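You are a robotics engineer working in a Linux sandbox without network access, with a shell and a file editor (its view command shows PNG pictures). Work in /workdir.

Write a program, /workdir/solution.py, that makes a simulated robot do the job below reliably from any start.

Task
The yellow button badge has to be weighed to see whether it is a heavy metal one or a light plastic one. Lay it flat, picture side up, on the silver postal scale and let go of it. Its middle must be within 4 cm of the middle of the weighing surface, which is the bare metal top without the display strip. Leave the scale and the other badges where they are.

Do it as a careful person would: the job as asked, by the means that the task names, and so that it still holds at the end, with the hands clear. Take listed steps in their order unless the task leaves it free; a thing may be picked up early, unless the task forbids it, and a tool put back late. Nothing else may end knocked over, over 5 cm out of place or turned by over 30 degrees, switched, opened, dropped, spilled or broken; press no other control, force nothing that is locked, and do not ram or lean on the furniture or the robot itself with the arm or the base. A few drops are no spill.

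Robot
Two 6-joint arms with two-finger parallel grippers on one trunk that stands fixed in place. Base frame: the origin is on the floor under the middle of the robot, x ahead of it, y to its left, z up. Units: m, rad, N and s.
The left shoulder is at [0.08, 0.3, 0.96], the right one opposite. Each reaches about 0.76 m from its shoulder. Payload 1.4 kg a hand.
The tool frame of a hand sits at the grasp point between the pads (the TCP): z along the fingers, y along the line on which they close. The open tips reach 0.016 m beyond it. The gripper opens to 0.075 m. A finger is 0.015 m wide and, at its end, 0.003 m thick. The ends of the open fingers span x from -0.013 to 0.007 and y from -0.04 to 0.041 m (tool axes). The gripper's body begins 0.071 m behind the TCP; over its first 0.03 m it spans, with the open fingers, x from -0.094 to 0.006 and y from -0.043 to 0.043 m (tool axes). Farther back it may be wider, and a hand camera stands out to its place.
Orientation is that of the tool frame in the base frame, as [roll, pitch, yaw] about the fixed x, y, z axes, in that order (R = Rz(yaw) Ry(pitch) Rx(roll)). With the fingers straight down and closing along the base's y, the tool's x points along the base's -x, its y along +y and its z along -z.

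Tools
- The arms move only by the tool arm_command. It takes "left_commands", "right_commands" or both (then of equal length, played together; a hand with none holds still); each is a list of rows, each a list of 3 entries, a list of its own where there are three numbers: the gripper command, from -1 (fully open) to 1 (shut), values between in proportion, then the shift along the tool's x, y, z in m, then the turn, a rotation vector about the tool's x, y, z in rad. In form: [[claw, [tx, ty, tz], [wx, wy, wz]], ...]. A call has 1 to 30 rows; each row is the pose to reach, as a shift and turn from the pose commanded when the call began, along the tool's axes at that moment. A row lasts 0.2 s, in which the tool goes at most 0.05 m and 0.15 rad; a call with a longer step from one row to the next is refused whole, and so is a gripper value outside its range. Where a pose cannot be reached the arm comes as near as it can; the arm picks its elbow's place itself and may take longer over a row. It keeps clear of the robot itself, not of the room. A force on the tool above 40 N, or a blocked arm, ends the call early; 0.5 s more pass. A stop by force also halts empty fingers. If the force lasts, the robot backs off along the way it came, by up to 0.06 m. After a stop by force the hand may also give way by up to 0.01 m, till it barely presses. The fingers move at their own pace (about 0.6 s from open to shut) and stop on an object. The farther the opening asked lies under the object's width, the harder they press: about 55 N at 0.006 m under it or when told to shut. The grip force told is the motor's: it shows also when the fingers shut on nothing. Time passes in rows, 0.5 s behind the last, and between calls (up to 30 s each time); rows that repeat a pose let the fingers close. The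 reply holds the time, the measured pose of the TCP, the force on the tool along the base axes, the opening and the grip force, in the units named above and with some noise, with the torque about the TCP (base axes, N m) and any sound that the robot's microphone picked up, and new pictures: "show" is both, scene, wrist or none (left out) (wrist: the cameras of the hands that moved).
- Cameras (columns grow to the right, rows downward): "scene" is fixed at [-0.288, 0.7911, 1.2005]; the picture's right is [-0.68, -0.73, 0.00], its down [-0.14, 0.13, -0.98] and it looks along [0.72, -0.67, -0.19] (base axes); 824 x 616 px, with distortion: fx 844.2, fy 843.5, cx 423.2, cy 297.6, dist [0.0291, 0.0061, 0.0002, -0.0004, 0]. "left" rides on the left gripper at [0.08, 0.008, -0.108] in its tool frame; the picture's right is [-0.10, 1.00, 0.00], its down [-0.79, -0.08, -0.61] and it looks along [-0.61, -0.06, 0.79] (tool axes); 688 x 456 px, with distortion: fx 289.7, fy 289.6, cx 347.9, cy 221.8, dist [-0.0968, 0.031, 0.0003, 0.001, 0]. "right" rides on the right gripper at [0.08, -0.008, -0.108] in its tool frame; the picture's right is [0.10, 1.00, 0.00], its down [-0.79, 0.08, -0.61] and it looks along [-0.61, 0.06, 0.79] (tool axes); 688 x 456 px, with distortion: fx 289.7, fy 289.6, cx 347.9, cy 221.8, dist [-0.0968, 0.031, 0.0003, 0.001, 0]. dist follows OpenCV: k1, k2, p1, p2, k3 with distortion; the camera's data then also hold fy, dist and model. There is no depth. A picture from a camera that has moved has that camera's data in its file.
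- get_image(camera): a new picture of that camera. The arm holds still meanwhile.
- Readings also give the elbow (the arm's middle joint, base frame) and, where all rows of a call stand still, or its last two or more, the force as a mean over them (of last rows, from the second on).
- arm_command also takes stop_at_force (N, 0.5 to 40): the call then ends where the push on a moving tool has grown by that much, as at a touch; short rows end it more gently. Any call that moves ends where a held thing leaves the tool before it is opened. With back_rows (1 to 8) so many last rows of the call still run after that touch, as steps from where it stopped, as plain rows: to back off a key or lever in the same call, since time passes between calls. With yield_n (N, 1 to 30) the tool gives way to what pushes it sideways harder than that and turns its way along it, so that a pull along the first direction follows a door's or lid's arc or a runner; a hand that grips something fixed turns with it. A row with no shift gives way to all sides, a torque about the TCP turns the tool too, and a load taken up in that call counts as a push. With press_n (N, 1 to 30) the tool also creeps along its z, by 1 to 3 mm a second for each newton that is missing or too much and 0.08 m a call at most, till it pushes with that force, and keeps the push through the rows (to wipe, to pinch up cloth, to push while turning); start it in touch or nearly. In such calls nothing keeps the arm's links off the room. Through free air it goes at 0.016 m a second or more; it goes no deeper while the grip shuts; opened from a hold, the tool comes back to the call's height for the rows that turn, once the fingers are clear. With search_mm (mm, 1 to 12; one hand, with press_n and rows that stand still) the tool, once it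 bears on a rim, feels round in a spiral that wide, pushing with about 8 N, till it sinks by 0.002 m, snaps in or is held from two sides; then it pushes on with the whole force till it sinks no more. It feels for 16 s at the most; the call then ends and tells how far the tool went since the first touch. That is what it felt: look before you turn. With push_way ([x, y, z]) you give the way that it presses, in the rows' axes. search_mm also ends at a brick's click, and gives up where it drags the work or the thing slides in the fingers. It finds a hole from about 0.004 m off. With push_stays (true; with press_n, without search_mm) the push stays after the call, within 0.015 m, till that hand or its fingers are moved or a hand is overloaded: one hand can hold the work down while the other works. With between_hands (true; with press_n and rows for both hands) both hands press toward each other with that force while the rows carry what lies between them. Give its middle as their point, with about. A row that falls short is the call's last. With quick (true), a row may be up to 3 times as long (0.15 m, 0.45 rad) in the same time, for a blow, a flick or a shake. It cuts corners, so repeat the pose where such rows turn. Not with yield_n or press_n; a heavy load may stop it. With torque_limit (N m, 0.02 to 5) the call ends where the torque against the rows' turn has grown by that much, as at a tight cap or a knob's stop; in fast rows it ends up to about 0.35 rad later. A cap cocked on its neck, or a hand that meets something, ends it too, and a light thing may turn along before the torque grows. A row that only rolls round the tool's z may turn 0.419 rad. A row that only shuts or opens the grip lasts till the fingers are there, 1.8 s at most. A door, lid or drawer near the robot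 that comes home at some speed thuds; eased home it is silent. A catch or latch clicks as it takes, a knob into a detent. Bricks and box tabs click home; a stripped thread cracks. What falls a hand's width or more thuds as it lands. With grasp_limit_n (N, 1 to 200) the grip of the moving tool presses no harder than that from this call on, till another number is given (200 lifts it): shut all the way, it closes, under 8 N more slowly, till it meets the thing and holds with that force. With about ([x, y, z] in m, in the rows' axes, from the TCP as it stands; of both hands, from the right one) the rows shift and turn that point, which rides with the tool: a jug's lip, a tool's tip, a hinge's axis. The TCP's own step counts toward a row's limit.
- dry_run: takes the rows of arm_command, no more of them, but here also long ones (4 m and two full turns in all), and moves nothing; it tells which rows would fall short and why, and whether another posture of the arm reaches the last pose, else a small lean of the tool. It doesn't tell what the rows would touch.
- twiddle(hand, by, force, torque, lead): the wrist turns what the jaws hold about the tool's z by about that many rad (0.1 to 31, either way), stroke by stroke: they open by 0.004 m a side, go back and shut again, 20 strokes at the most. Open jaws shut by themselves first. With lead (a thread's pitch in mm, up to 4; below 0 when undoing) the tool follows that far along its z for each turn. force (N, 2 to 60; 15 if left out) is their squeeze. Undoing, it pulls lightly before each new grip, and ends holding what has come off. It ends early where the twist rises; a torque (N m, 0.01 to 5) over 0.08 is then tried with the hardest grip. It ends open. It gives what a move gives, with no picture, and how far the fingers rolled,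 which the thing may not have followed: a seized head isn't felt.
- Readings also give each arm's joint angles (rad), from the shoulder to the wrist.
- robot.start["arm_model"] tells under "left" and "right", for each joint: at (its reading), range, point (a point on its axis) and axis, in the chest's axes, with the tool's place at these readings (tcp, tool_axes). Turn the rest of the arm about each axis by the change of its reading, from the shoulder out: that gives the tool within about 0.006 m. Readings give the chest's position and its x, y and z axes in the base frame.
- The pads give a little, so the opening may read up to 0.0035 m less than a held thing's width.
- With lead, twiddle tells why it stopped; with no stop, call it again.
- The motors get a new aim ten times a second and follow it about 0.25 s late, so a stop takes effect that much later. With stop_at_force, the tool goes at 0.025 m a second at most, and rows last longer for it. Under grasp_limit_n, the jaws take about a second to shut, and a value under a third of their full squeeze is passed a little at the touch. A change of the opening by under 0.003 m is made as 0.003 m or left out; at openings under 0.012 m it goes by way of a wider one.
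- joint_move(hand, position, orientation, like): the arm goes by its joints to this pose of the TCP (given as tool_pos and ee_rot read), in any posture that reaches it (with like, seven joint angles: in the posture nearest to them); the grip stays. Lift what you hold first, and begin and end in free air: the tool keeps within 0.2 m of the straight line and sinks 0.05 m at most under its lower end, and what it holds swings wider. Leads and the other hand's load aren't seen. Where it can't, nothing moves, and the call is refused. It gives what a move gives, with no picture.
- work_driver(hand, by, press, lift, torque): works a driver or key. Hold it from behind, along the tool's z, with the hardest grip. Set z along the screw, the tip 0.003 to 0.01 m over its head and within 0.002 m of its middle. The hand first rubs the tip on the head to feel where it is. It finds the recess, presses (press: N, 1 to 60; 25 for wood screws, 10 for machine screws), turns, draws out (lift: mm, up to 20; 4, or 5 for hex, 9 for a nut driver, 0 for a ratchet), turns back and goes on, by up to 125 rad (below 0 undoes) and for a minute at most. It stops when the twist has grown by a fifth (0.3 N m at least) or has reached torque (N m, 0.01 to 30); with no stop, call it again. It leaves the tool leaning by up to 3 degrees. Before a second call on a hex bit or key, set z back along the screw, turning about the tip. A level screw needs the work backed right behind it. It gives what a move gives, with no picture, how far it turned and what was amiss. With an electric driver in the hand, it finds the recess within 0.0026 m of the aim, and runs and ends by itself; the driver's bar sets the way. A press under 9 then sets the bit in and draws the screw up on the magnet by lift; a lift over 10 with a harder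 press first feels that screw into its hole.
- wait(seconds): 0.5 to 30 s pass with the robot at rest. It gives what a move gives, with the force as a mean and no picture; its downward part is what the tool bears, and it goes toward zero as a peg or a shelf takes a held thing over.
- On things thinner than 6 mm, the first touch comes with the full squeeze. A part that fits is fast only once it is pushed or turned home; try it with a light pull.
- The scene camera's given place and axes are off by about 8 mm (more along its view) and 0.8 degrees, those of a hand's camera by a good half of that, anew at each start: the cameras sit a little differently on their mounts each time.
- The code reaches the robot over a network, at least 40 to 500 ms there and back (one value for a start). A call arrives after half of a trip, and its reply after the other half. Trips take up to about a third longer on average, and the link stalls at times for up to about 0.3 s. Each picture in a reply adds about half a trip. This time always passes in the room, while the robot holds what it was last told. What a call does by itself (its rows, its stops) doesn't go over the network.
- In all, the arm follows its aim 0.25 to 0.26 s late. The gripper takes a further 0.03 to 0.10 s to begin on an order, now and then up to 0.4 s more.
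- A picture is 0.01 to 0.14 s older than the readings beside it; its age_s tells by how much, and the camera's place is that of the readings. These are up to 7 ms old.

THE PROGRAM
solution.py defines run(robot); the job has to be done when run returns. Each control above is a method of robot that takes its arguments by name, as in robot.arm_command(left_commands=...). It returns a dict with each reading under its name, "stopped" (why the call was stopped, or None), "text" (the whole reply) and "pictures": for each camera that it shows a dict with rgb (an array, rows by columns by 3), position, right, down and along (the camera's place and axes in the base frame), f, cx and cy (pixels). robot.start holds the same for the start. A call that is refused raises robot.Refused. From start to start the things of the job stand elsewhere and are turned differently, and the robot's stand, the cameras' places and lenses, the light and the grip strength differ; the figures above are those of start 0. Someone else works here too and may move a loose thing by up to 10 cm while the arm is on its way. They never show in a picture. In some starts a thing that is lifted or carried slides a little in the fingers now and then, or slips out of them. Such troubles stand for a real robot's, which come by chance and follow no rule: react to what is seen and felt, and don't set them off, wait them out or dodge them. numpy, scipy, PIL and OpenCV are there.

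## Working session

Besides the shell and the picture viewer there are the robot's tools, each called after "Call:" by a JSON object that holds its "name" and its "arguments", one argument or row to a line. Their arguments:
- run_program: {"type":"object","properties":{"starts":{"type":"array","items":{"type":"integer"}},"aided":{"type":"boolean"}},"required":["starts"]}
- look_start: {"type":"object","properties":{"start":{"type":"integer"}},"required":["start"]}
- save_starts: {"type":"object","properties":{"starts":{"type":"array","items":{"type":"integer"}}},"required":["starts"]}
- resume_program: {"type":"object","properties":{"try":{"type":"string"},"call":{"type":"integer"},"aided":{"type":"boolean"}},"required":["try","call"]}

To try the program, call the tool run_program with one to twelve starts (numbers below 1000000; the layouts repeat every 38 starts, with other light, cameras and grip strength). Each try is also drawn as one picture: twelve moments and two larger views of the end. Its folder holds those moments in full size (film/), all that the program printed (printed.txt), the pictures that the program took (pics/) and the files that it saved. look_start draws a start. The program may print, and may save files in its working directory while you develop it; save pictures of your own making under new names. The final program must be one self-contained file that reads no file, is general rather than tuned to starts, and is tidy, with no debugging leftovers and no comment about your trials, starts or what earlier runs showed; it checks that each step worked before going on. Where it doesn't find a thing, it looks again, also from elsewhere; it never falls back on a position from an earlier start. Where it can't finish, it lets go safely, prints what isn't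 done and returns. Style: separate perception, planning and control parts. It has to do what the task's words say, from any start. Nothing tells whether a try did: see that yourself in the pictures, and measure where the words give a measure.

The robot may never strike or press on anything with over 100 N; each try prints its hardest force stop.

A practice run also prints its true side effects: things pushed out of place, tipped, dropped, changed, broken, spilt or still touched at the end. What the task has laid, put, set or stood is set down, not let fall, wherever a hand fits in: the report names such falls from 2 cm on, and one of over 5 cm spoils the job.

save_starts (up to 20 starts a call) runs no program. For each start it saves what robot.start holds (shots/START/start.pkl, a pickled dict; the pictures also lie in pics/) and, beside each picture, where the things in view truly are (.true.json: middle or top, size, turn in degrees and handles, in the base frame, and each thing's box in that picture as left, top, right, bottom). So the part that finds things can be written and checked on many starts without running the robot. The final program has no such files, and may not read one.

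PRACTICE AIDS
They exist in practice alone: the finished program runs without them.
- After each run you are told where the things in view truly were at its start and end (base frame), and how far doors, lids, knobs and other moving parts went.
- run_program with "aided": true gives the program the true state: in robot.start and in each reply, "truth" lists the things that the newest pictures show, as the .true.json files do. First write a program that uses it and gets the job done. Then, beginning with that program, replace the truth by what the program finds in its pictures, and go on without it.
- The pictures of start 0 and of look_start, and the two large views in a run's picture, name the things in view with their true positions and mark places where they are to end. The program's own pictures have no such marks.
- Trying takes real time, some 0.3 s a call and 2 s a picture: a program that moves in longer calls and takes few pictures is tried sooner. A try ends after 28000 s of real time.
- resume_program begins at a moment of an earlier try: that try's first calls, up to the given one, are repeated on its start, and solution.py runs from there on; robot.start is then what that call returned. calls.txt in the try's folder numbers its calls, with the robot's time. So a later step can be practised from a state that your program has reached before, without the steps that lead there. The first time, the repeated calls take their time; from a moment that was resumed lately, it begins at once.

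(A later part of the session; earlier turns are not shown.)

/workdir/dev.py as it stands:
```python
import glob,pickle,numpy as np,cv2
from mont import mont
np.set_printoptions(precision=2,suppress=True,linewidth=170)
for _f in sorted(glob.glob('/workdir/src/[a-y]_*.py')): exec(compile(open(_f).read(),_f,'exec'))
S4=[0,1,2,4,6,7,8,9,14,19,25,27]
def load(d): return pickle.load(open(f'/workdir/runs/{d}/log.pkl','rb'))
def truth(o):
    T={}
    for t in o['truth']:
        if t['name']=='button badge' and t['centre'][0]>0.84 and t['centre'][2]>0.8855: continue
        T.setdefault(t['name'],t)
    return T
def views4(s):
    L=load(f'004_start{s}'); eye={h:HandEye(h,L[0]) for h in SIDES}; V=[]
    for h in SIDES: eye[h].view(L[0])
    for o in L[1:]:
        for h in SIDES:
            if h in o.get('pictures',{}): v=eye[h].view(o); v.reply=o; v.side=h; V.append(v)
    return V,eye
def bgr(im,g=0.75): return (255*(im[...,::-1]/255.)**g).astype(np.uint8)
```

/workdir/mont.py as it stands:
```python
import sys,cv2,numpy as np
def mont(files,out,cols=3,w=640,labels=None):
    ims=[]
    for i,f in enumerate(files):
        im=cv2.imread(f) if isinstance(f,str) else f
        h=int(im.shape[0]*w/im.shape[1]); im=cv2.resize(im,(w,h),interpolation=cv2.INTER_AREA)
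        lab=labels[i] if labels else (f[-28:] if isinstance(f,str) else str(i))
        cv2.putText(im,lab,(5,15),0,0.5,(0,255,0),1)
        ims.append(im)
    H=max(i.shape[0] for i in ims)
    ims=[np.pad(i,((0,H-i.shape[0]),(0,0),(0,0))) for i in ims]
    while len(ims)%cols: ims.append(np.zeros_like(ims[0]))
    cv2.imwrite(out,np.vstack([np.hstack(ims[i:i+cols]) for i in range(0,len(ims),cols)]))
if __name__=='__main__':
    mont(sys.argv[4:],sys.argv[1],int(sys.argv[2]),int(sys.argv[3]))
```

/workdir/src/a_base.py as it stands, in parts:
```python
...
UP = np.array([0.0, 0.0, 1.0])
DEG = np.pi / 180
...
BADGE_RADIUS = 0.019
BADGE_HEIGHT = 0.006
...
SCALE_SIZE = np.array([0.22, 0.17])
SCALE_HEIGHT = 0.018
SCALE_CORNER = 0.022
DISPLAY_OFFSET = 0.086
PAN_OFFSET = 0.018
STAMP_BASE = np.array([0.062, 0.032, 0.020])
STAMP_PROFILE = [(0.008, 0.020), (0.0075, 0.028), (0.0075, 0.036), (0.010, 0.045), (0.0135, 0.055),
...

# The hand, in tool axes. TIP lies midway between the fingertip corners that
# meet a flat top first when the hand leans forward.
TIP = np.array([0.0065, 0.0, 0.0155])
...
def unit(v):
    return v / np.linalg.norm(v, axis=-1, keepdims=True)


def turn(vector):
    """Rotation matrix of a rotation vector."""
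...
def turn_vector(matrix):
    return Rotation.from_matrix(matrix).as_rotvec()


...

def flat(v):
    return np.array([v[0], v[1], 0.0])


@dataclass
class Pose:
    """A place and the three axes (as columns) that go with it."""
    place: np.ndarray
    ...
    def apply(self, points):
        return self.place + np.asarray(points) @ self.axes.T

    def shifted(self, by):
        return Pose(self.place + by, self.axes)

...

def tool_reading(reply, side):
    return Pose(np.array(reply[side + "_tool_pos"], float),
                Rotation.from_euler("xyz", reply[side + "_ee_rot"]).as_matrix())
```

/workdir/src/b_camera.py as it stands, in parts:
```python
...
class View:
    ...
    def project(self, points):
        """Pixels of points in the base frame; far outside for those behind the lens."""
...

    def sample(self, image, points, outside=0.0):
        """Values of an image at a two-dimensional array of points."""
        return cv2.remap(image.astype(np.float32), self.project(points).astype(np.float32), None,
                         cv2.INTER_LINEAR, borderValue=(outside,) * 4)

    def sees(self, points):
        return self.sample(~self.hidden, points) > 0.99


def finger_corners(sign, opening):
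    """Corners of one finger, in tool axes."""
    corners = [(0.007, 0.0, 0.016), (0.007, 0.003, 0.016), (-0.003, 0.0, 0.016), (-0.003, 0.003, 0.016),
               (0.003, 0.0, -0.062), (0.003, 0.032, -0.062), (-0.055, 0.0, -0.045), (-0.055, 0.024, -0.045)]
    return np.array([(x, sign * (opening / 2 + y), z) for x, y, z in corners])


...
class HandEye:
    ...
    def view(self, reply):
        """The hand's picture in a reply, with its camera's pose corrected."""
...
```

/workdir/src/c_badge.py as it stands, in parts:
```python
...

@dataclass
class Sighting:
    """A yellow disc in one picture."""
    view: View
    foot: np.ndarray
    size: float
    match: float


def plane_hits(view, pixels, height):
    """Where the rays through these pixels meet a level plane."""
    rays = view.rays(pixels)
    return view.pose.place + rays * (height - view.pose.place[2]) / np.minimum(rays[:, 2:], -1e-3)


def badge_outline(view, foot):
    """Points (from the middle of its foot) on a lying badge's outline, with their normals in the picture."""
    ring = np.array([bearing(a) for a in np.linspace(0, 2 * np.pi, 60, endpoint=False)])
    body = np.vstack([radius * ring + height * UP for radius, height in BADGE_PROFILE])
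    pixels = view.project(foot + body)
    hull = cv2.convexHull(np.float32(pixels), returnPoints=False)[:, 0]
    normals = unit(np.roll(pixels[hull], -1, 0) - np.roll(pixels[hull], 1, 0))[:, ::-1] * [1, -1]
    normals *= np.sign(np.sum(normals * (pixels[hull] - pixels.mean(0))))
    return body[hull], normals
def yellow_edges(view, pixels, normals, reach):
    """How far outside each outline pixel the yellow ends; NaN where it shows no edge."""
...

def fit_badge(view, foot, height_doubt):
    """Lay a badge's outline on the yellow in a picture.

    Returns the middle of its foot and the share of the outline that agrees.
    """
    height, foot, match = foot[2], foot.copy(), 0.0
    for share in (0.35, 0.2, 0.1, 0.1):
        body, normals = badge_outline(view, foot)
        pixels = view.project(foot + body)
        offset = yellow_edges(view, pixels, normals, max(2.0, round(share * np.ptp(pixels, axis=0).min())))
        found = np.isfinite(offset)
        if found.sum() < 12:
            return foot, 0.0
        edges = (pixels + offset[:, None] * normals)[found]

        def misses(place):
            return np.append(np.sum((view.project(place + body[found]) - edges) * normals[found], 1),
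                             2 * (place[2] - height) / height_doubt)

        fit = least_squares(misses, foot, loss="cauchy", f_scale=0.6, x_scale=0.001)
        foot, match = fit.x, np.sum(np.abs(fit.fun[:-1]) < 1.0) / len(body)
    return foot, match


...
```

View /workdir/tmp/a.png

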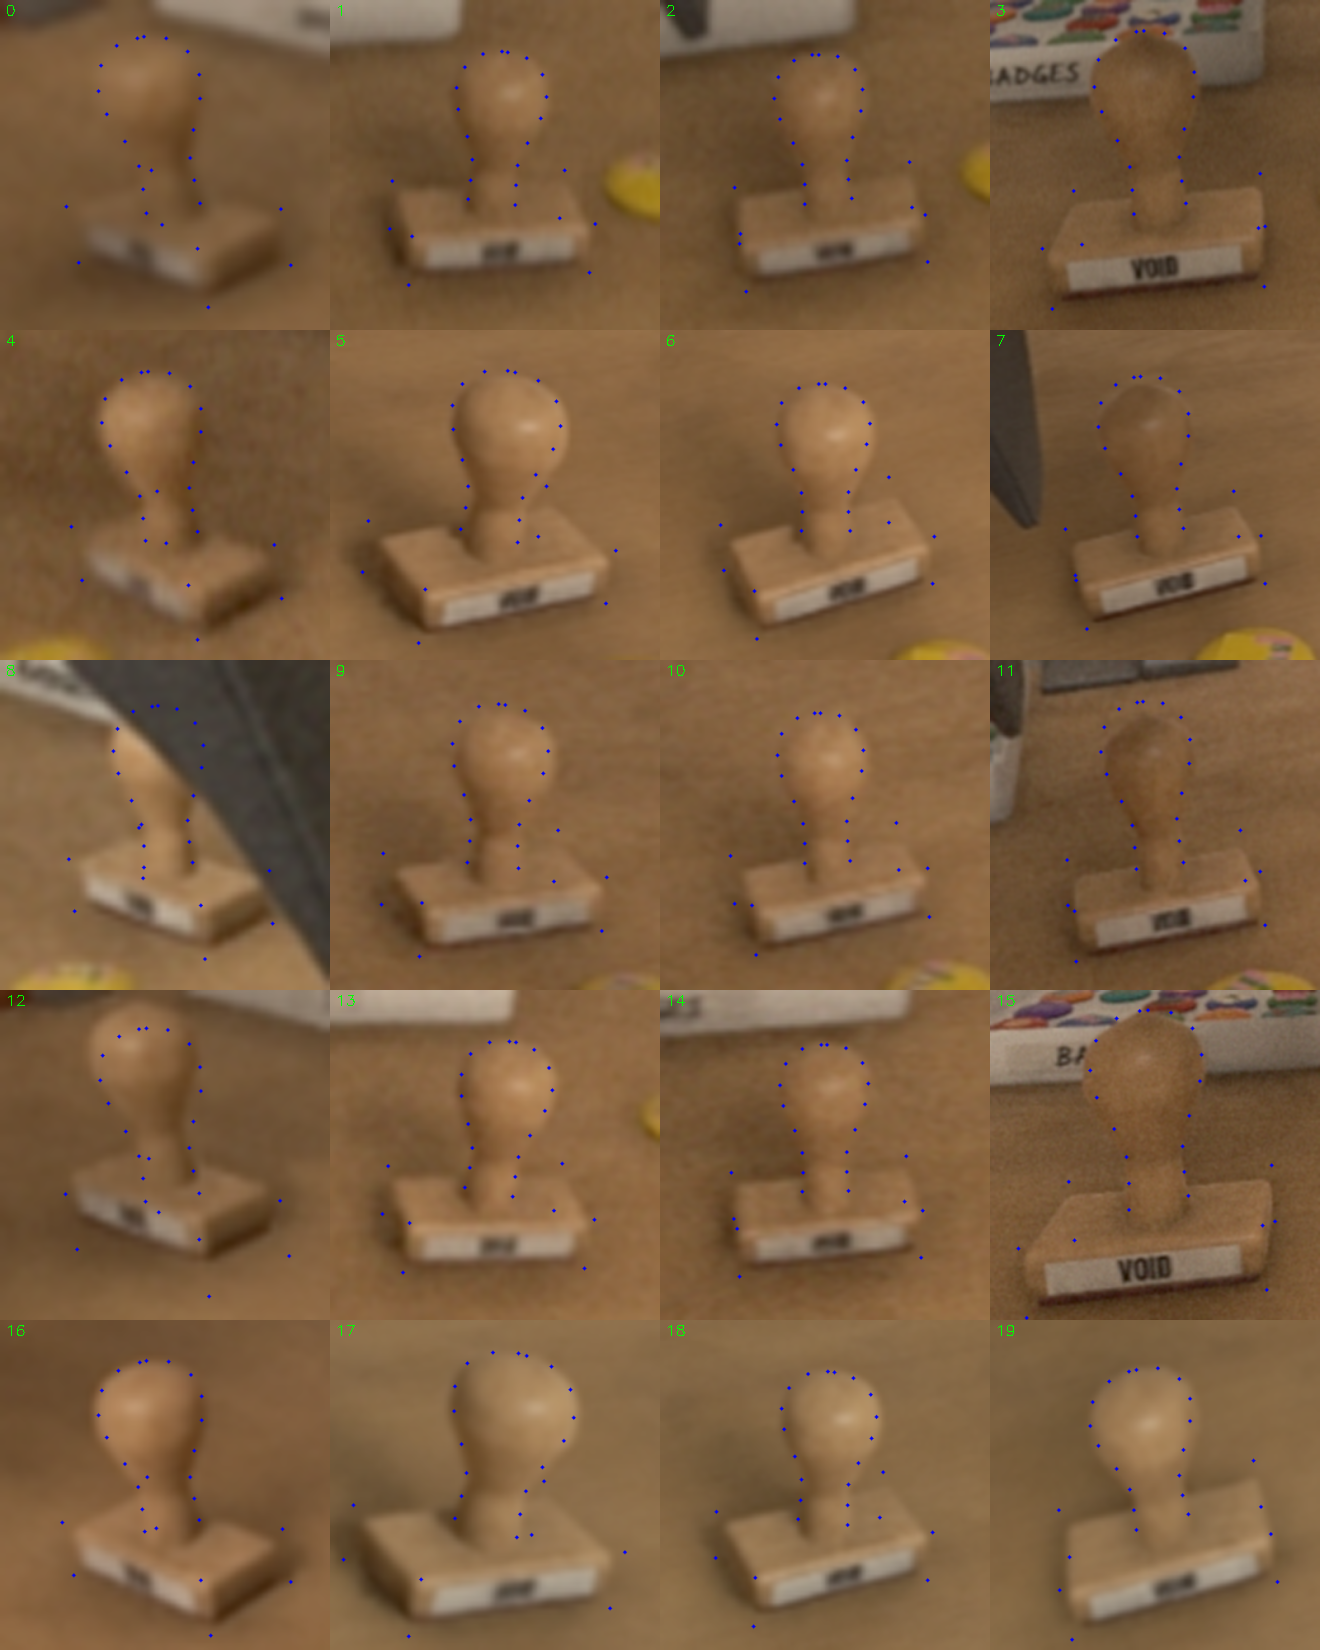

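```bash
cd /workdir && python3 - <<'E'
import re
s=open('src/a_base.py').read()
a=s.index('STAMP_BASE'); b=s.index('\n# The hand')
s=s[:a]+'''STAMP_SIZE = np.array([0.028, 0.062])
STAMP_BASE_HEIGHT = 0.017
STAMP_PROFILE = [(0.0075, 0.026), (0.0078, 0.034), (0.0098, 0.042), (0.0125, 0.049), (0.0147, 0.056),
                 (0.015, 0.063), (0.0132, 0.070), (0.009, 0.076), (0.003, 0.079)]
'''+s[b:]
open('src/a_base.py','w').write(s)
s=open('src/c_badge.py').read()
a=s.index('@dataclass\nclass Sighting'); b=s.index('def plane_hits')
s=s[:a]+'''@dataclass
class Sighting:
    """A yellow disc in one picture, with the middle of its foot as its size puts it."""
    view: View
    foot: np.ndarray

    @property
    def ray(self):
        return unit(self.foot - self.view.pose.place)

    def miss(self, point):
        """The part of a point's offset from the sighting that lies across the line of sight."""
        offset = point - self.foot
        return offset - self.ray * (offset @ self.ray)

    def weight(self):
        """Inverse covariance of the foot: its bearing is known far better than its range."""
        distance = np.linalg.norm(self.foot - self.view.pose.place)
        along = np.outer(self.ray, self.ray)
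        return (np.eye(3) - along) / (0.001 + 0.005 * distance) ** 2 + along / (0.004 + 0.15 * distance ** 2) ** 2


'''+s[b:]
a=s.index('def fit_badge')
s=s[:a]+'''def fit_badge(view, foot):
    """Lay a badge's outline on the yellow in a picture.

    Returns the middle of its foot and the share of the outline that agrees.
    """
    match = 0.0
    for share in (0.35, 0.2, 0.1, 0.1):
        body, normals = badge_outline(view, foot)
        pixels = view.project(foot + body)
        offset = yellow_edges(view, pixels, normals, max(2.0, round(share * np.ptp(pixels, axis=0).min())))
        found = np.isfinite(offset)
        if found.sum() < 12:
            return foot, 0.0
        edges = (pixels + offset[:, None] * normals)[found]
        # The print and the sheen on the dome blur the far edge; the rim's foot is sharp.
        trust = np.where(body[found, 2] < BADGE_HEIGHT / 2, 1.0, 0.4)

        def misses(place):
            return trust * np.sum((view.project(place + body[found]) - edges) * normals[found], 1)

        fit = least_squares(misses, foot, loss="cauchy", f_scale=0.6, x_scale=0.001)
        foot, match = fit.x, np.sum(np.abs(fit.fun) < 1.0) / len(body)
    return foot, match


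def yellow_patches(view):
    """Pixels of each patch that is far yellower than wood."""
    yellow = (view.tint[..., 1] < -1.3) & (view.tint[..., 0] > -0.5) & ~view.hidden & (view.rgb[..., 0] > 30)
    count, labels = cv2.connectedComponents(cv2.morphologyEx(np.uint8(yellow), cv2.MORPH_CLOSE, np.ones((3, 3))))
    patches = [np.argwhere(labels == k)[:, ::-1] for k in range(1, count)]
    return [patch for patch in patches if len(patch) >= 25]


def sight_badges(view):
    """Every yellow disc of a badge's shape that lies flat in a picture."""
    sightings = []
    for patch in yellow_patches(view):
        rays = view.rays(patch)
        ray = unit(rays.mean(0))
        if ray[2] > -0.1:
            continue
        width = np.ptp(rays @ unit(np.cross(ray, UP)))
        foot, match = fit_badge(view, view.pose.place + ray * 2 * BADGE_RADIUS / width - BADGE_HEIGHT / 2 * UP)
        if match > 0.55:
            sightings.append(Sighting(view, foot))
    return sightings


def triangulate(sightings):
    weights = [sighting.weight() for sighting in sightings]
    return np.linalg.solve(sum(weights), sum(w @ sighting.foot for w, sighting in zip(weights, sightings)))


def agrees(sighting, foot):
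    distance = np.linalg.norm(foot - sighting.view.pose.place)
    return np.linalg.norm(sighting.miss(foot)) < 0.018 and np.linalg.norm(sighting.foot - foot) < 0.17 * distance


def find_badge(views):
    """The sightings, from two pictures or more, of the yellow badge that is seen best."""
    sightings = [sighting for view in views for sighting in sight_badges(view)]
    best = []
    for pair in combinations(sightings, 2):
        foot = triangulate(pair)
        group = [sighting for sighting in sightings if agrees(sighting, foot)]
        if len({id(sighting.view) for sighting in group}) > max(len(best), 1) and on_map(foot):
            best = list({id(sighting.view): sighting for sighting in group}.values())
    return best
'''
open('src/c_badge.py','w').write(s)
E
cat > src/d_bench.py <<'E'
# ---------------------------------------------------------------------------
# Perception: the bench
# ---------------------------------------------------------------------------

CELL = 0.004
MAP_CORNER = np.array([0.30, -0.50])
MAP_SHAPE = (150, 290)
MAP_LEVELS = 40


def map_points(height):
    """The middles of the map's cells, at one height."""
    x, y = np.indices(MAP_SHAPE) * CELL + MAP_CORNER[:, None, None]
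    return np.dstack([x, y, np.full(MAP_SHAPE, height)])


def on_map(point):
    cell = (point[:2] - MAP_CORNER) / CELL
    return bool(np.all(cell >= 0) and np.all(cell < MAP_SHAPE))


def slab_distance(pose, size, points, corner=0.0):
    """Level distance of points from a rectangle with round corners; below zero inside."""
    local = np.abs(((points - pose.place) @ pose.axes)[..., :2]) - size / 2 + corner
    return np.linalg.norm(np.maximum(local, 0), axis=-1) + np.minimum(local.max(-1), 0) - corner


def consensus(layers):
    """Median over the pictures that see a cell, NaN where none does."""
    return np.ma.median(np.ma.masked_invalid(layers), axis=0).filled(np.nan)


class BenchView:
    """A picture sorted into bare wood and everything else."""

    def __init__(self, view, top):
        self.view = view
        points = map_points(top)
        tints = view.sample(view.tint, points)[view.sees(points)]
        wood = np.median(tints[tints[:, 1] < np.percentile(tints[:, 1], 60)], axis=0)
        wood = np.median(tints[np.linalg.norm(tints - wood, axis=1) < 0.2], axis=0)
        self.covered = np.float32(np.linalg.norm((view.tint - wood) * [2, 1], axis=2) > 0.25)
        self.grey = np.float32((view.tint - wood)[..., 1] > 0.22)
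        self.shade = np.log(cv2.GaussianBlur(view.rgb[..., 1].astype(np.float32), (0, 0), 1.0) + 10)

    def at(self, image, points):
        return np.where(self.view.sees(points), self.view.sample(image, points), np.nan)


def find_scale(pictures, top):
    """Pose of the middle of the scale's top, x toward its display; None if it isn't seen."""
    points = map_points(top + SCALE_HEIGHT)
    grey = np.nan_to_num(2 * consensus([p.at(p.grey, points) for p in pictures]) - 1).astype(np.float32)
    offsets = np.dstack([*(np.indices((81, 81)) - 40) * CELL, np.zeros((81, 81))])
    best, pose = 0.0, None
    for angle in np.arange(-90, 90, 3) * DEG:
        distance = slab_distance(Pose(np.zeros(3), turn(angle * UP)), SCALE_SIZE, offsets, SCALE_CORNER)
        inner, outer = (distance < 0) & (distance > -0.03), (distance > 0) & (distance < 0.016)
        template = np.float32(inner / inner.sum() - outer / outer.sum()) / 2
        score = cv2.filter2D(grey, -1, template, borderType=cv2.BORDER_CONSTANT)
        if score.max() > best:
            best, pose = score.max(), Pose(points[np.unravel_index(score.argmax(), MAP_SHAPE)], turn(angle * UP))
    if best < SCALE_MATCH:
        return None
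    pose = max((pose, Pose(pose.place, pose.axes @ turn(np.pi * UP))), key=lambda p: display_marks(pictures, p))
    pose.best = best
    return pose


SCALE_MATCH = 0.6


def display_marks(pictures, scale):
    """How much fine pattern lies where a scale in this pose has its display and button."""
    along, across = np.meshgrid(np.linspace(-0.009, 0.009, 9), np.linspace(-0.068, 0.068, 60))
    points = scale.apply(np.dstack([DISPLAY_OFFSET + along, across, 0 * along]))
    marks = [np.abs(np.diff(p.at(p.shade, points), axis=0)) for p in pictures]
    return np.nansum(consensus(marks))


def find_stamp(pictures, top):
    """Pose of the foot of the rubber stamp, which is wood-coloured and shows only by its outline."""
    feet = map_points(top)
    radius, height = np.array(STAMP_PROFILE).T
    slope = unit(np.column_stack([np.gradient(height), -np.gradient(radius)]))
    scores = []
    for picture in pictures:
        across = unit(np.cross(UP, feet - picture.view.pose.place))
        upward = unit(np.cross(feet + height[-4] * UP - picture.view.pose.place, across))
        score = 0.0
        for r, h, (out, up) in zip(radius, height, slope):
            for side in (across, -across):
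                above = max(h - height[-4], 0.0)
                point, normal = feet + (h - above) * UP + above * upward + r * side, out * side + up * upward
                tangent = out * upward - up * side
                steps = [np.abs(picture.at(picture.shade, point + 0.002 * way) - picture.at(picture.shade, point - 0.002 * way))
                         for way in (normal, tangent)]
                score = score + (steps[0] - steps[1]) / (steps[0] + steps[1] + 0.04)
        wood = 1 - np.mean([picture.at(picture.covered, feet + h * UP) for h in height[:-2]], axis=0)
        score = score * wood / (2 * len(radius))
        scores.append(np.where(np.isnan(score), np.nan, ndimage.maximum_filter(np.nan_to_num(score), 2)))
    seen = np.isfinite(scores).sum(0)
    total = np.nansum(scores, axis=0) / np.maximum(seen, 3)
    return total
E
cat > t18.py <<'E'
from dev import *
import time
ims=[]
for s in S4:
    V,eye=views4(s); V=V[:5]; T=truth(V[3].reply); t0=time.time()
    S=find_badge(V); f=triangulate(S); b=np.array(T['button badge']['centre'])-[0,0,.003]
    t1=time.time()
    for q in S: q.view.pose.place+=q.miss(f)
    P=[BenchView(v,f[2]) for v in V]
    sc=find_scale(P,f[2]); t2=time.time()
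    tot=find_stamp(P,f[2]); t3=time.time()
    i=np.unravel_index(tot.argmax(),MAP_SHAPE); st=map_points(f[2])[i]
    far=np.linalg.norm(map_points(f[2])-st,axis=2)>0.04
    print(s,len(S),1e3*(f-b),'scale',1e3*(sc.place-T['postal scale']['centre'])[:2],round(np.degrees(np.arctan2(sc.axes[1,0],sc.axes[0,0]))),f'{sc.best:.2f}',f"{display_marks(P,sc):.1f} {display_marks(P,Pose(sc.place,sc.axes@turn(np.pi*UP))):.1f}",'stamp',1e3*(st-T['rubber stamp']['centre'])[:2],f'{tot.max():.2f} {tot[far].max():.2f}',f'{t1-t0:.1f} {t2-t1:.1f} {t3-t2:.1f}')
    ims.append(cv2.applyColorMap(np.uint8(np.clip(tot/0.5,0,1)*255),cv2.COLORMAP_JET)[::-1,::-1].copy())
mont(ims,'tmp/a.png',4,400)
E
python3 t18.py
```

```text
0 5 [ 2.   -0.86  0.15] scale [ 0. -2.] 0 0.91 17.9 3.3 stamp [2. 2.] 0.30 0.19 0.2 0.3 1.2
1 4 [-0.81  0.02 -0.17] scale [-2.  3.] 0 0.90 20.0 3.3 stamp [0. 3.] 0.42 0.14 0.2 0.3 1.5
2 5 [ 2.64 -2.02 -3.29] scale [ 2. -3.] 0 0.93 26.3 3.2 stamp [4. 1.] 0.38 0.14 0.2 0.3 1.5
4 5 [-0.09 -0.83 -5.05] scale [-0. -2.] 0 0.86 13.8 2.3 stamp [ 2. -2.] 0.33 0.16 0.2 0.3 1.4
6 5 [ 5.29 -1.49 -2.58] scale [ 7. -4.] 0 0.74 11.0 2.6 stamp [ 1. -0.] 0.20 0.14 0.2 0.3 1.3
7 4 [-0.73 -1.44  1.72] scale [-2. -2.] 0 0.97 24.3 4.0 stamp [0. 2.] 0.50 0.16 0.3 0.3 1.5
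8 5 [ 1.52 -3.67  0.39] scale [ 0. -2.] 0 0.91 17.3 3.2 stamp [ 2. -2.] 0.30 0.15 0.2 0.3 1.2
9 5 [ 0.34  3.42 -2.51] scale [1. 6.] 0 0.71 25.5 3.4 stamp [-1.  6.] 0.44 0.17 0.2 0.3 1.3Traceback (most recent call last):
  File "/workdir/t18.py", line 14, in <module>
    print(s,len(S),1e3*(f-b),'scale',1e3*(sc.place-T['postal scale']['centre'])[:2],round(np.degrees(np.arctan2(sc.axes[1,0],sc.axes[0,0]))),f'{sc.best:.2f}',f"{display_marks(P,sc):.1f} {display_marks(P,Pose(sc.place,sc.axes@turn(np.pi*UP))):.1f}",'stamp',1e3*(st-T['rubber stamp']['centre'])[:2],f'{tot.max():.2f} {tot[far].max():.2f}',f'{t1-t0:.1f} {t2-t1:.1f} {t3-t2:.1f}')
                                          ^^^^^^^^
AttributeError: 'NoneType' object has no attribute 'place'
```

```bash
cd /workdir && sed -i 's/^SCALE_MATCH = 0.6/SCALE_MATCH = 0.3/' src/d_bench.py && python3 t18.py | tail -4
```

```text
14 4 [-3.23  1.47  4.22] scale [-5.  8.] 3 0.60 21.9 4.9 stamp [-7.  4.] 0.37 0.17 0.2 0.3 1.1
19 3 [ 0.82 -2.37 -2.65] scale [-2. -3.] 0 0.96 18.5 2.7 stamp [ 0. -3.] 0.46 0.15 0.2 0.2 1.0
25 5 [-5.42  2.69  0.18] scale [-8. 12.] 0 0.89 17.0 3.8 stamp [-6.  4.] 0.31 0.18 0.2 0.3 1.0
27 4 [ 2.2  -0.24  1.55] scale [4. 0.] 0 0.90 19.7 3.6 stamp [2. 4.] 0.37 0.19 0.2 0.3 1.2
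```

View /workdir/tmp/a.png

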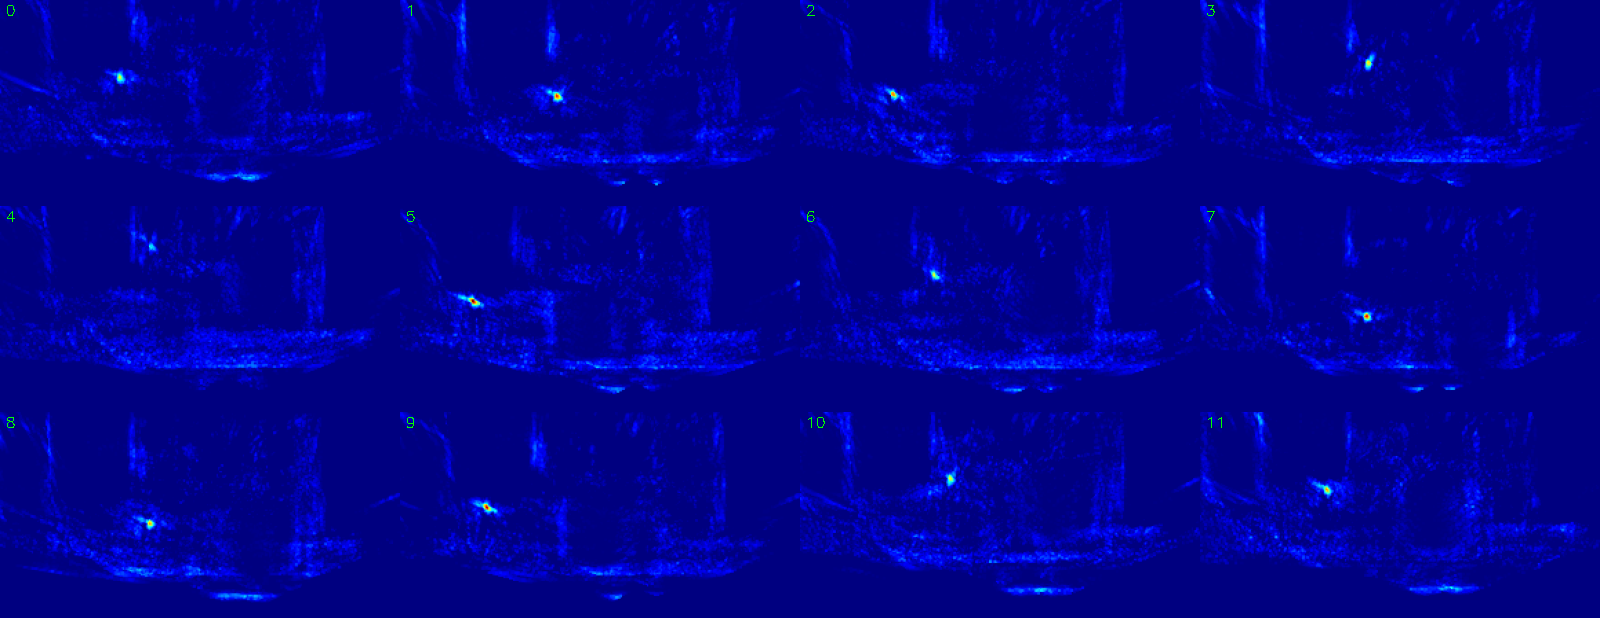

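```bash
cd /workdir && python3 - <<'E'
s=open('src/b_camera.py').read()
a=s.index('    def sample(self'); b=s.index('\n\ndef finger_corners')
s=s[:a]+'''    def layer(self, image):
        """An image made ready for sampling: NaN where the camera's own hand is in the way."""
        layer = image.astype(np.float32)
        layer[self.hidden] = np.nan
        return layer

    def sample(self, layer, points):
        """Values of a layer at a two-dimensional array of points; NaN out of sight."""
        return cv2.remap(layer, np.float32(self.project(points)), None, cv2.INTER_LINEAR, borderValue=(np.nan,) * 4)
'''+s[b:]
open('src/b_camera.py','w').write(s)
s=open('src/a_base.py').read()
s=s.replace('''def tool_reading''','''def at_tip(tip, axes):
    """The tool pose that has its fingertips at this place."""
    return Pose(tip - axes @ TIP, axes)


def tool_reading''')
s=s.replace('''def flat(v):
    return np.array([v[0], v[1], 0.0])
''','''def flat(v):
    return v * np.array([1.0, 1.0, 0.0])


def length(v):
    return np.linalg.norm(v, axis=-1)
''')
open('src/a_base.py','w').write(s)
E
cat > src/d_bench.py <<'E'
# ---------------------------------------------------------------------------
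# Perception: the bench
# ---------------------------------------------------------------------------

CELL = 0.004
MAP_CORNER = np.array([0.30, -0.50])
MAP_SHAPE = (150, 290)
MAP_LEVELS = 40


def map_points(height):
    """The middles of the map's cells, at one height."""
    x, y = np.indices(MAP_SHAPE) * CELL + MAP_CORNER[:, None, None]
    return np.dstack([x, y, np.full(MAP_SHAPE, height)])


def on_map(point):
    cell = (point[:2] - MAP_CORNER) / CELL
    return bool(np.all(cell >= 0) and np.all(cell < MAP_SHAPE))


def slab_distance(pose, size, points, corner=0.0):
    """Level distance of points from a rectangle with round corners; below zero inside."""
    local = np.abs(((points - pose.place) @ pose.axes)[..., :2]) - size / 2 + corner
    return length(np.maximum(local, 0)) + np.minimum(local.max(-1), 0) - corner


class Layers:
    """A picture sorted by what differs from the bench's bare wood."""

    def __init__(self, view, top):
        tints = view.sample(view.layer(view.tint), map_points(top)).reshape(-1, 2)
        tints = tints[np.isfinite(tints[:, 0])]
        wood = np.median(tints[tints[:, 1] <= np.percentile(tints[:, 1], 60)], axis=0)
        self.view = view
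        self.covered = view.layer(length((view.tint - wood) * [2, 1]) > 0.27)
        self.grey = view.layer((view.tint - wood)[..., 1] > 0.25)
        self.shade = view.layer(np.log(cv2.GaussianBlur(view.rgb[..., 1].astype(np.float32), (0, 0), 1.0) + 10))


def sample_all(pictures, name, points):
    """One layer of each picture at these points, masked where it is out of sight."""
    return np.ma.masked_invalid([p.view.sample(getattr(p, name), points) for p in pictures])


def find_scale(pictures, top):
    """Pose of the middle of the scale's top, x toward its display; None if it isn't seen."""
    points = map_points(top + SCALE_HEIGHT)
    grey = np.float32((2 * sample_all(pictures, "grey", points).mean(0) - 1).filled(0))
    offsets = np.dstack([*(np.indices((81, 81)) - 40) * CELL, np.zeros((81, 81))])
    fits = []
    for angle in np.arange(-90, 90, 3) * DEG:
        distance = slab_distance(Pose(np.zeros(3), turn(angle * UP)), SCALE_SIZE, offsets, SCALE_CORNER)
        inner, outer = (distance < 0) & (distance > -0.03), (distance > 0) & (distance < 0.016)
        score = cv2.filter2D(grey, -1, inner / inner.sum() - outer / outer.sum(), borderType=cv2.BORDER_CONSTANT) / 2
        fits.append((score.max(), angle, np.unravel_index(score.argmax(), MAP_SHAPE)))
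    score, angle, cell = max(fits)
    debug("scale", score)
    if score < 0.55:
        return None
    poses = [Pose(points[cell], turn((angle + flip) * UP)) for flip in (0, np.pi)]
    return max(poses, key=lambda pose: display_marks(pictures, pose))


def display_marks(pictures, scale):
    """How much fine pattern lies where a scale in this pose has its display and button."""
    along, across = np.meshgrid(np.linspace(-0.009, 0.009, 9), np.linspace(-0.068, 0.068, 60))
    shade = sample_all(pictures, "shade", scale.apply(np.dstack([DISPLAY_OFFSET + along, across, 0 * along])))
    return np.ma.median(np.abs(np.diff(shade, axis=1)), axis=0).filled(0).sum()


def knob_outline_score(picture, feet):
    """How well the outline of a stamp's knob shows above each of these places."""
    view = picture.view
    radius, height = np.array(STAMP_PROFILE).T
    slope = unit(np.column_stack([np.gradient(height), -np.gradient(radius)]))
    widest = height[radius.argmax()]
    across = unit(np.cross(UP, feet - view.pose.place))
    upward = unit(np.cross(feet + widest * UP - view.pose.place, across))

    def step(point, way):
        return np.abs(view.sample(picture.shade, point + 0.002 * way) - view.sample(picture.shade, point - 0.002 * way))

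    def flank(side):
        total = 0.0
        for r, h, (out, up) in zip(radius, height, slope):
            point = feet + min(h, widest) * UP + max(h - widest, 0) * upward + r * side
            over, along = step(point, out * side + up * upward), step(point, out * upward - up * side)
            total = total + (over - along) / (over + along + 0.04)
        return total / len(radius)

    left, right = flank(across), flank(-across)
    wood = 1 - np.mean([view.sample(picture.covered, feet + h * UP) for h in height[:-2]], axis=0)
    return wood * (left + right + 2 * np.minimum(left, right)) / 4


def label_score(pictures, stamp):
    """How well a pale label shows on the near face of a stamp in this pose."""
    def grey(x, ys, z):
        points = stamp.apply([[(x, y, z) for y in ys]])
        return np.ma.filled(sample_all(pictures, "grey", points).mean(), 0)

    face = -STAMP_SIZE[0] / 2
    return grey(face, np.linspace(-0.022, 0.022, 12), 0.008) - grey(face - 0.012, np.linspace(-0.022, 0.022, 12), 0)


def find_stamp(pictures, top, allowed):
    """Foot pose and footprint of the wood-coloured rubber stamp; None if it isn't seen."""
    feet = map_points(top)
    scores = np.array([knob_outline_score(picture, feet) for picture in pictures])
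    seen = np.isfinite(scores)
    outline = (ndimage.maximum_filter(np.nan_to_num(scores), (1, 2, 2)) * seen).sum(0) / np.maximum(seen.sum(0), 3)
    outline *= allowed
    peaks = np.argwhere((outline == ndimage.maximum_filter(outline, 9)) & (outline > max(0.1, outline.max() / 2)))
    fits = []
    for cell in map(tuple, peaks):
        poses = [Pose(feet[cell], turn(angle * UP)) for angle in np.arange(-75, 76, 7.5) * DEG]
        labels = [label_score(pictures, pose) for pose in poses]
        fits.append((outline[cell] + 0.3 * max(labels), max(labels), poses[np.argmax(labels)]))
    if not fits:
        return None
    score, label, pose = max(fits, key=lambda fit: fit[0])
    debug("stamp", np.round(sorted([f[0] for f in fits])[::-1][:2], 2), label)
    return pose, STAMP_SIZE if label > 0.3 else np.full(2, STAMP_SIZE.max())


class Bench:
    """The bench top as the survey shows it: the badge, the scale and all that is in the way."""

    def __init__(self, pictures, top, badge, scale):
        self.top, self.badge, self.scale = top, badge, scale
        self.pan = scale.apply([-PAN_OFFSET, 0, 0])
        points = map_points(top + BADGE_HEIGHT / 2)
        covered = sample_all(pictures, "covered", points).mean(0)
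        beside_scale = self.from_scale(points) > 0.012
        bare_rows = np.ma.masked_where(~beside_scale, covered < 0.5).mean(1).filled(0)
        on_bench = np.indices(MAP_SHAPE)[0] >= (ndimage.minimum_filter1d(bare_rows, 5, origin=-2) > 0.7).argmax()
        things = (covered > 0.45).filled(False) & on_bench & beside_scale & (length(flat(points - badge)) > 0.027)
        things = ndimage.binary_opening(things, np.ones((2, 2)))
        heights = np.maximum(self._hull_heights(pictures, things), self._stamp_heights(pictures, on_bench & ~things))
        levels = np.arange(MAP_LEVELS) * CELL
        self.heights = heights
        self.room = ndimage.distance_transform_edt(heights[..., None] <= levels, sampling=CELL) - CELL / 2
        bare = on_bench & ~np.ma.getmaskarray(covered) & (heights == 0) & (self.from_scale(points) > 0)
        self.bare_around = ndimage.distance_transform_edt(np.pad(bare, 1), sampling=CELL)[1:-1, 1:-1]

    def _hull_heights(self, pictures, things):
        """A thing reaches no higher than where some picture shows wood behind it."""
        heights, standing = things * 2 * CELL, things
        for height in np.arange(4, MAP_LEVELS, 2) * CELL:
            covered = sample_all(pictures, "covered", map_points(self.top + height))
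            standing = standing & (covered.min(0) > 0.5).filled(False)
            heights[standing] = height
        return heights

    def _stamp_heights(self, pictures, allowed):
        points = map_points(self.top)
        self.stamp = stamp = find_stamp(pictures, self.top, allowed & (self.from_scale(points) > 0))
        if stamp is None:
            return np.zeros(MAP_SHAPE)
        pose, footprint = stamp
        radius, height = np.max(STAMP_PROFILE, axis=0)
        return np.maximum((slab_distance(pose, footprint, points) < CELL / 2) * STAMP_BASE_HEIGHT,
                          (length(points - pose.place) < radius + CELL) * height)

    def from_scale(self, points):
        return slab_distance(self.scale, SCALE_SIZE, points, SCALE_CORNER)

    def clearance(self, points, with_scale=True):
        """Least distance of these points from the things on the bench."""
        points = np.reshape(points, (-1, 3))
        cells = (points - [*MAP_CORNER, self.top]) / CELL
        room = ndimage.map_coordinates(self.room, cells.T, order=1, mode="nearest")
        if with_scale:
            beside, above = self.from_scale(points), points[:, 2] - self.scale.place[2]
            room = np.minimum(room, np.hypot(np.maximum(beside, 0), np.maximum(above, 0)))
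        return room.min()

    def bare_spots(self, margin):
        """Places on bare wood with at least this much of it all round, and how much there is."""
        spots, around = map_points(self.top)[::5, ::5], self.bare_around[::5, ::5]
        return spots[around >= margin], around[around >= margin]


def map_bench(views, top):
    """Map the bench from survey pictures; None unless both badge and scale are found.

    top is the bench's height if that is known; otherwise the badge shows it.
    """
    sightings = find_badge(views)
    if not sightings:
        return None
    badge = triangulate(sightings)
    for sighting in sightings:
        sighting.view.pose = sighting.view.pose.shifted(sighting.miss(badge))
    top = badge[2] if top is None else top
    pictures = [Layers(view, top) for view in views]
    scale = find_scale(pictures, top)
    return None if scale is None else Bench(pictures, top, badge, scale)
E
cat >> dev.py <<'E'
def debug(*a): print(*[f'{x:.2f}' if isinstance(x,(float,np.floating)) else x for x in a],end=' ')
def hmap(B):
    im=cv2.applyColorMap(np.uint8(np.clip(B.heights/0.1,0,1)**.6*255),cv2.COLORMAP_JET); im[B.bare_around>0]=(60,90,120); im[B.bare_around>0.05]=(80,130,170)
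    P=map_points(B.top); im[B.from_scale(P)<0]=(200,200,200); im[length(flat(P-B.badge))<.019]=(0,255,255); im[length(flat(P-B.pan))<.008]=(0,150,0)
    return im[::-1,::-1].copy()
E
cat > t18.py <<'E'
from dev import *
import time
ims=[]
for s in S4:
    V,eye=views4(s); V=V[:5]; T=truth(V[3].reply); t0=time.time(); print(s,end=' ')
    B=map_bench(V,None)
    print(1e3*(B.pan-T['postal scale pan']['top']),1e3*(B.stamp[0].place-T['rubber stamp']['centre'])[:2],np.degrees(turn_vector(B.stamp[0].axes))[2],f'{time.time()-t0:.1f}')
    ims.append(hmap(B))
mont(ims,'tmp/a.png',4,450)
E
python3 t18.py
```

```text
0 scale 0.88 stamp [0.55] 0.98 [ 0.   -2.    0.15] [6. 2.] 0.0 1.6
1 scale 0.85 stamp [0.68] 0.97 [-2.    3.   -0.17] [0. 3.] 0.0 1.5
2 scale 0.91 stamp [0.66] 0.98 [ 2.   -3.   -3.29] [4. 1.] 0.0 1.5
4 scale 0.86 stamp [0.56] 0.97 [-0.   -2.   -5.05] [ 6. -2.] -7.499999999999999 1.5
6 scale 0.75 stamp [0.11] 0.00 [ 3.   -4.   -2.58] [-331.   64.] 0.0 1.5
7 scale 0.93 stamp [0.78] 0.99 [-2.   -2.    1.72] [0. 2.] 0.0 1.6
8 scale 0.89 stamp [0.55] 0.95 [ 0.   -2.    0.39] [ 6. -2.] 0.0 1.5
9 scale 0.68 stamp [0.74] 0.99 [ 1.    6.   -2.51] [-1.  6.] 0.0 1.3
14 scale 0.56 stamp [0.58] 0.87 [-5.    8.    4.22] [-3.  4.] 7.499999999999999 1.4
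19 scale 0.85 stamp [0.67] 0.82 [-2.   -3.   -2.65] [4. 1.] 0.0 1.6
25 scale 0.81 stamp [0.54] 0.96 [-8.    8.    0.18] [-2.  4.] 7.499999999999999 1.3
27 scale 0.85 stamp [0.62] 0.93 [4.   0.   1.55] [6. 4.] 0.0 1.3
```

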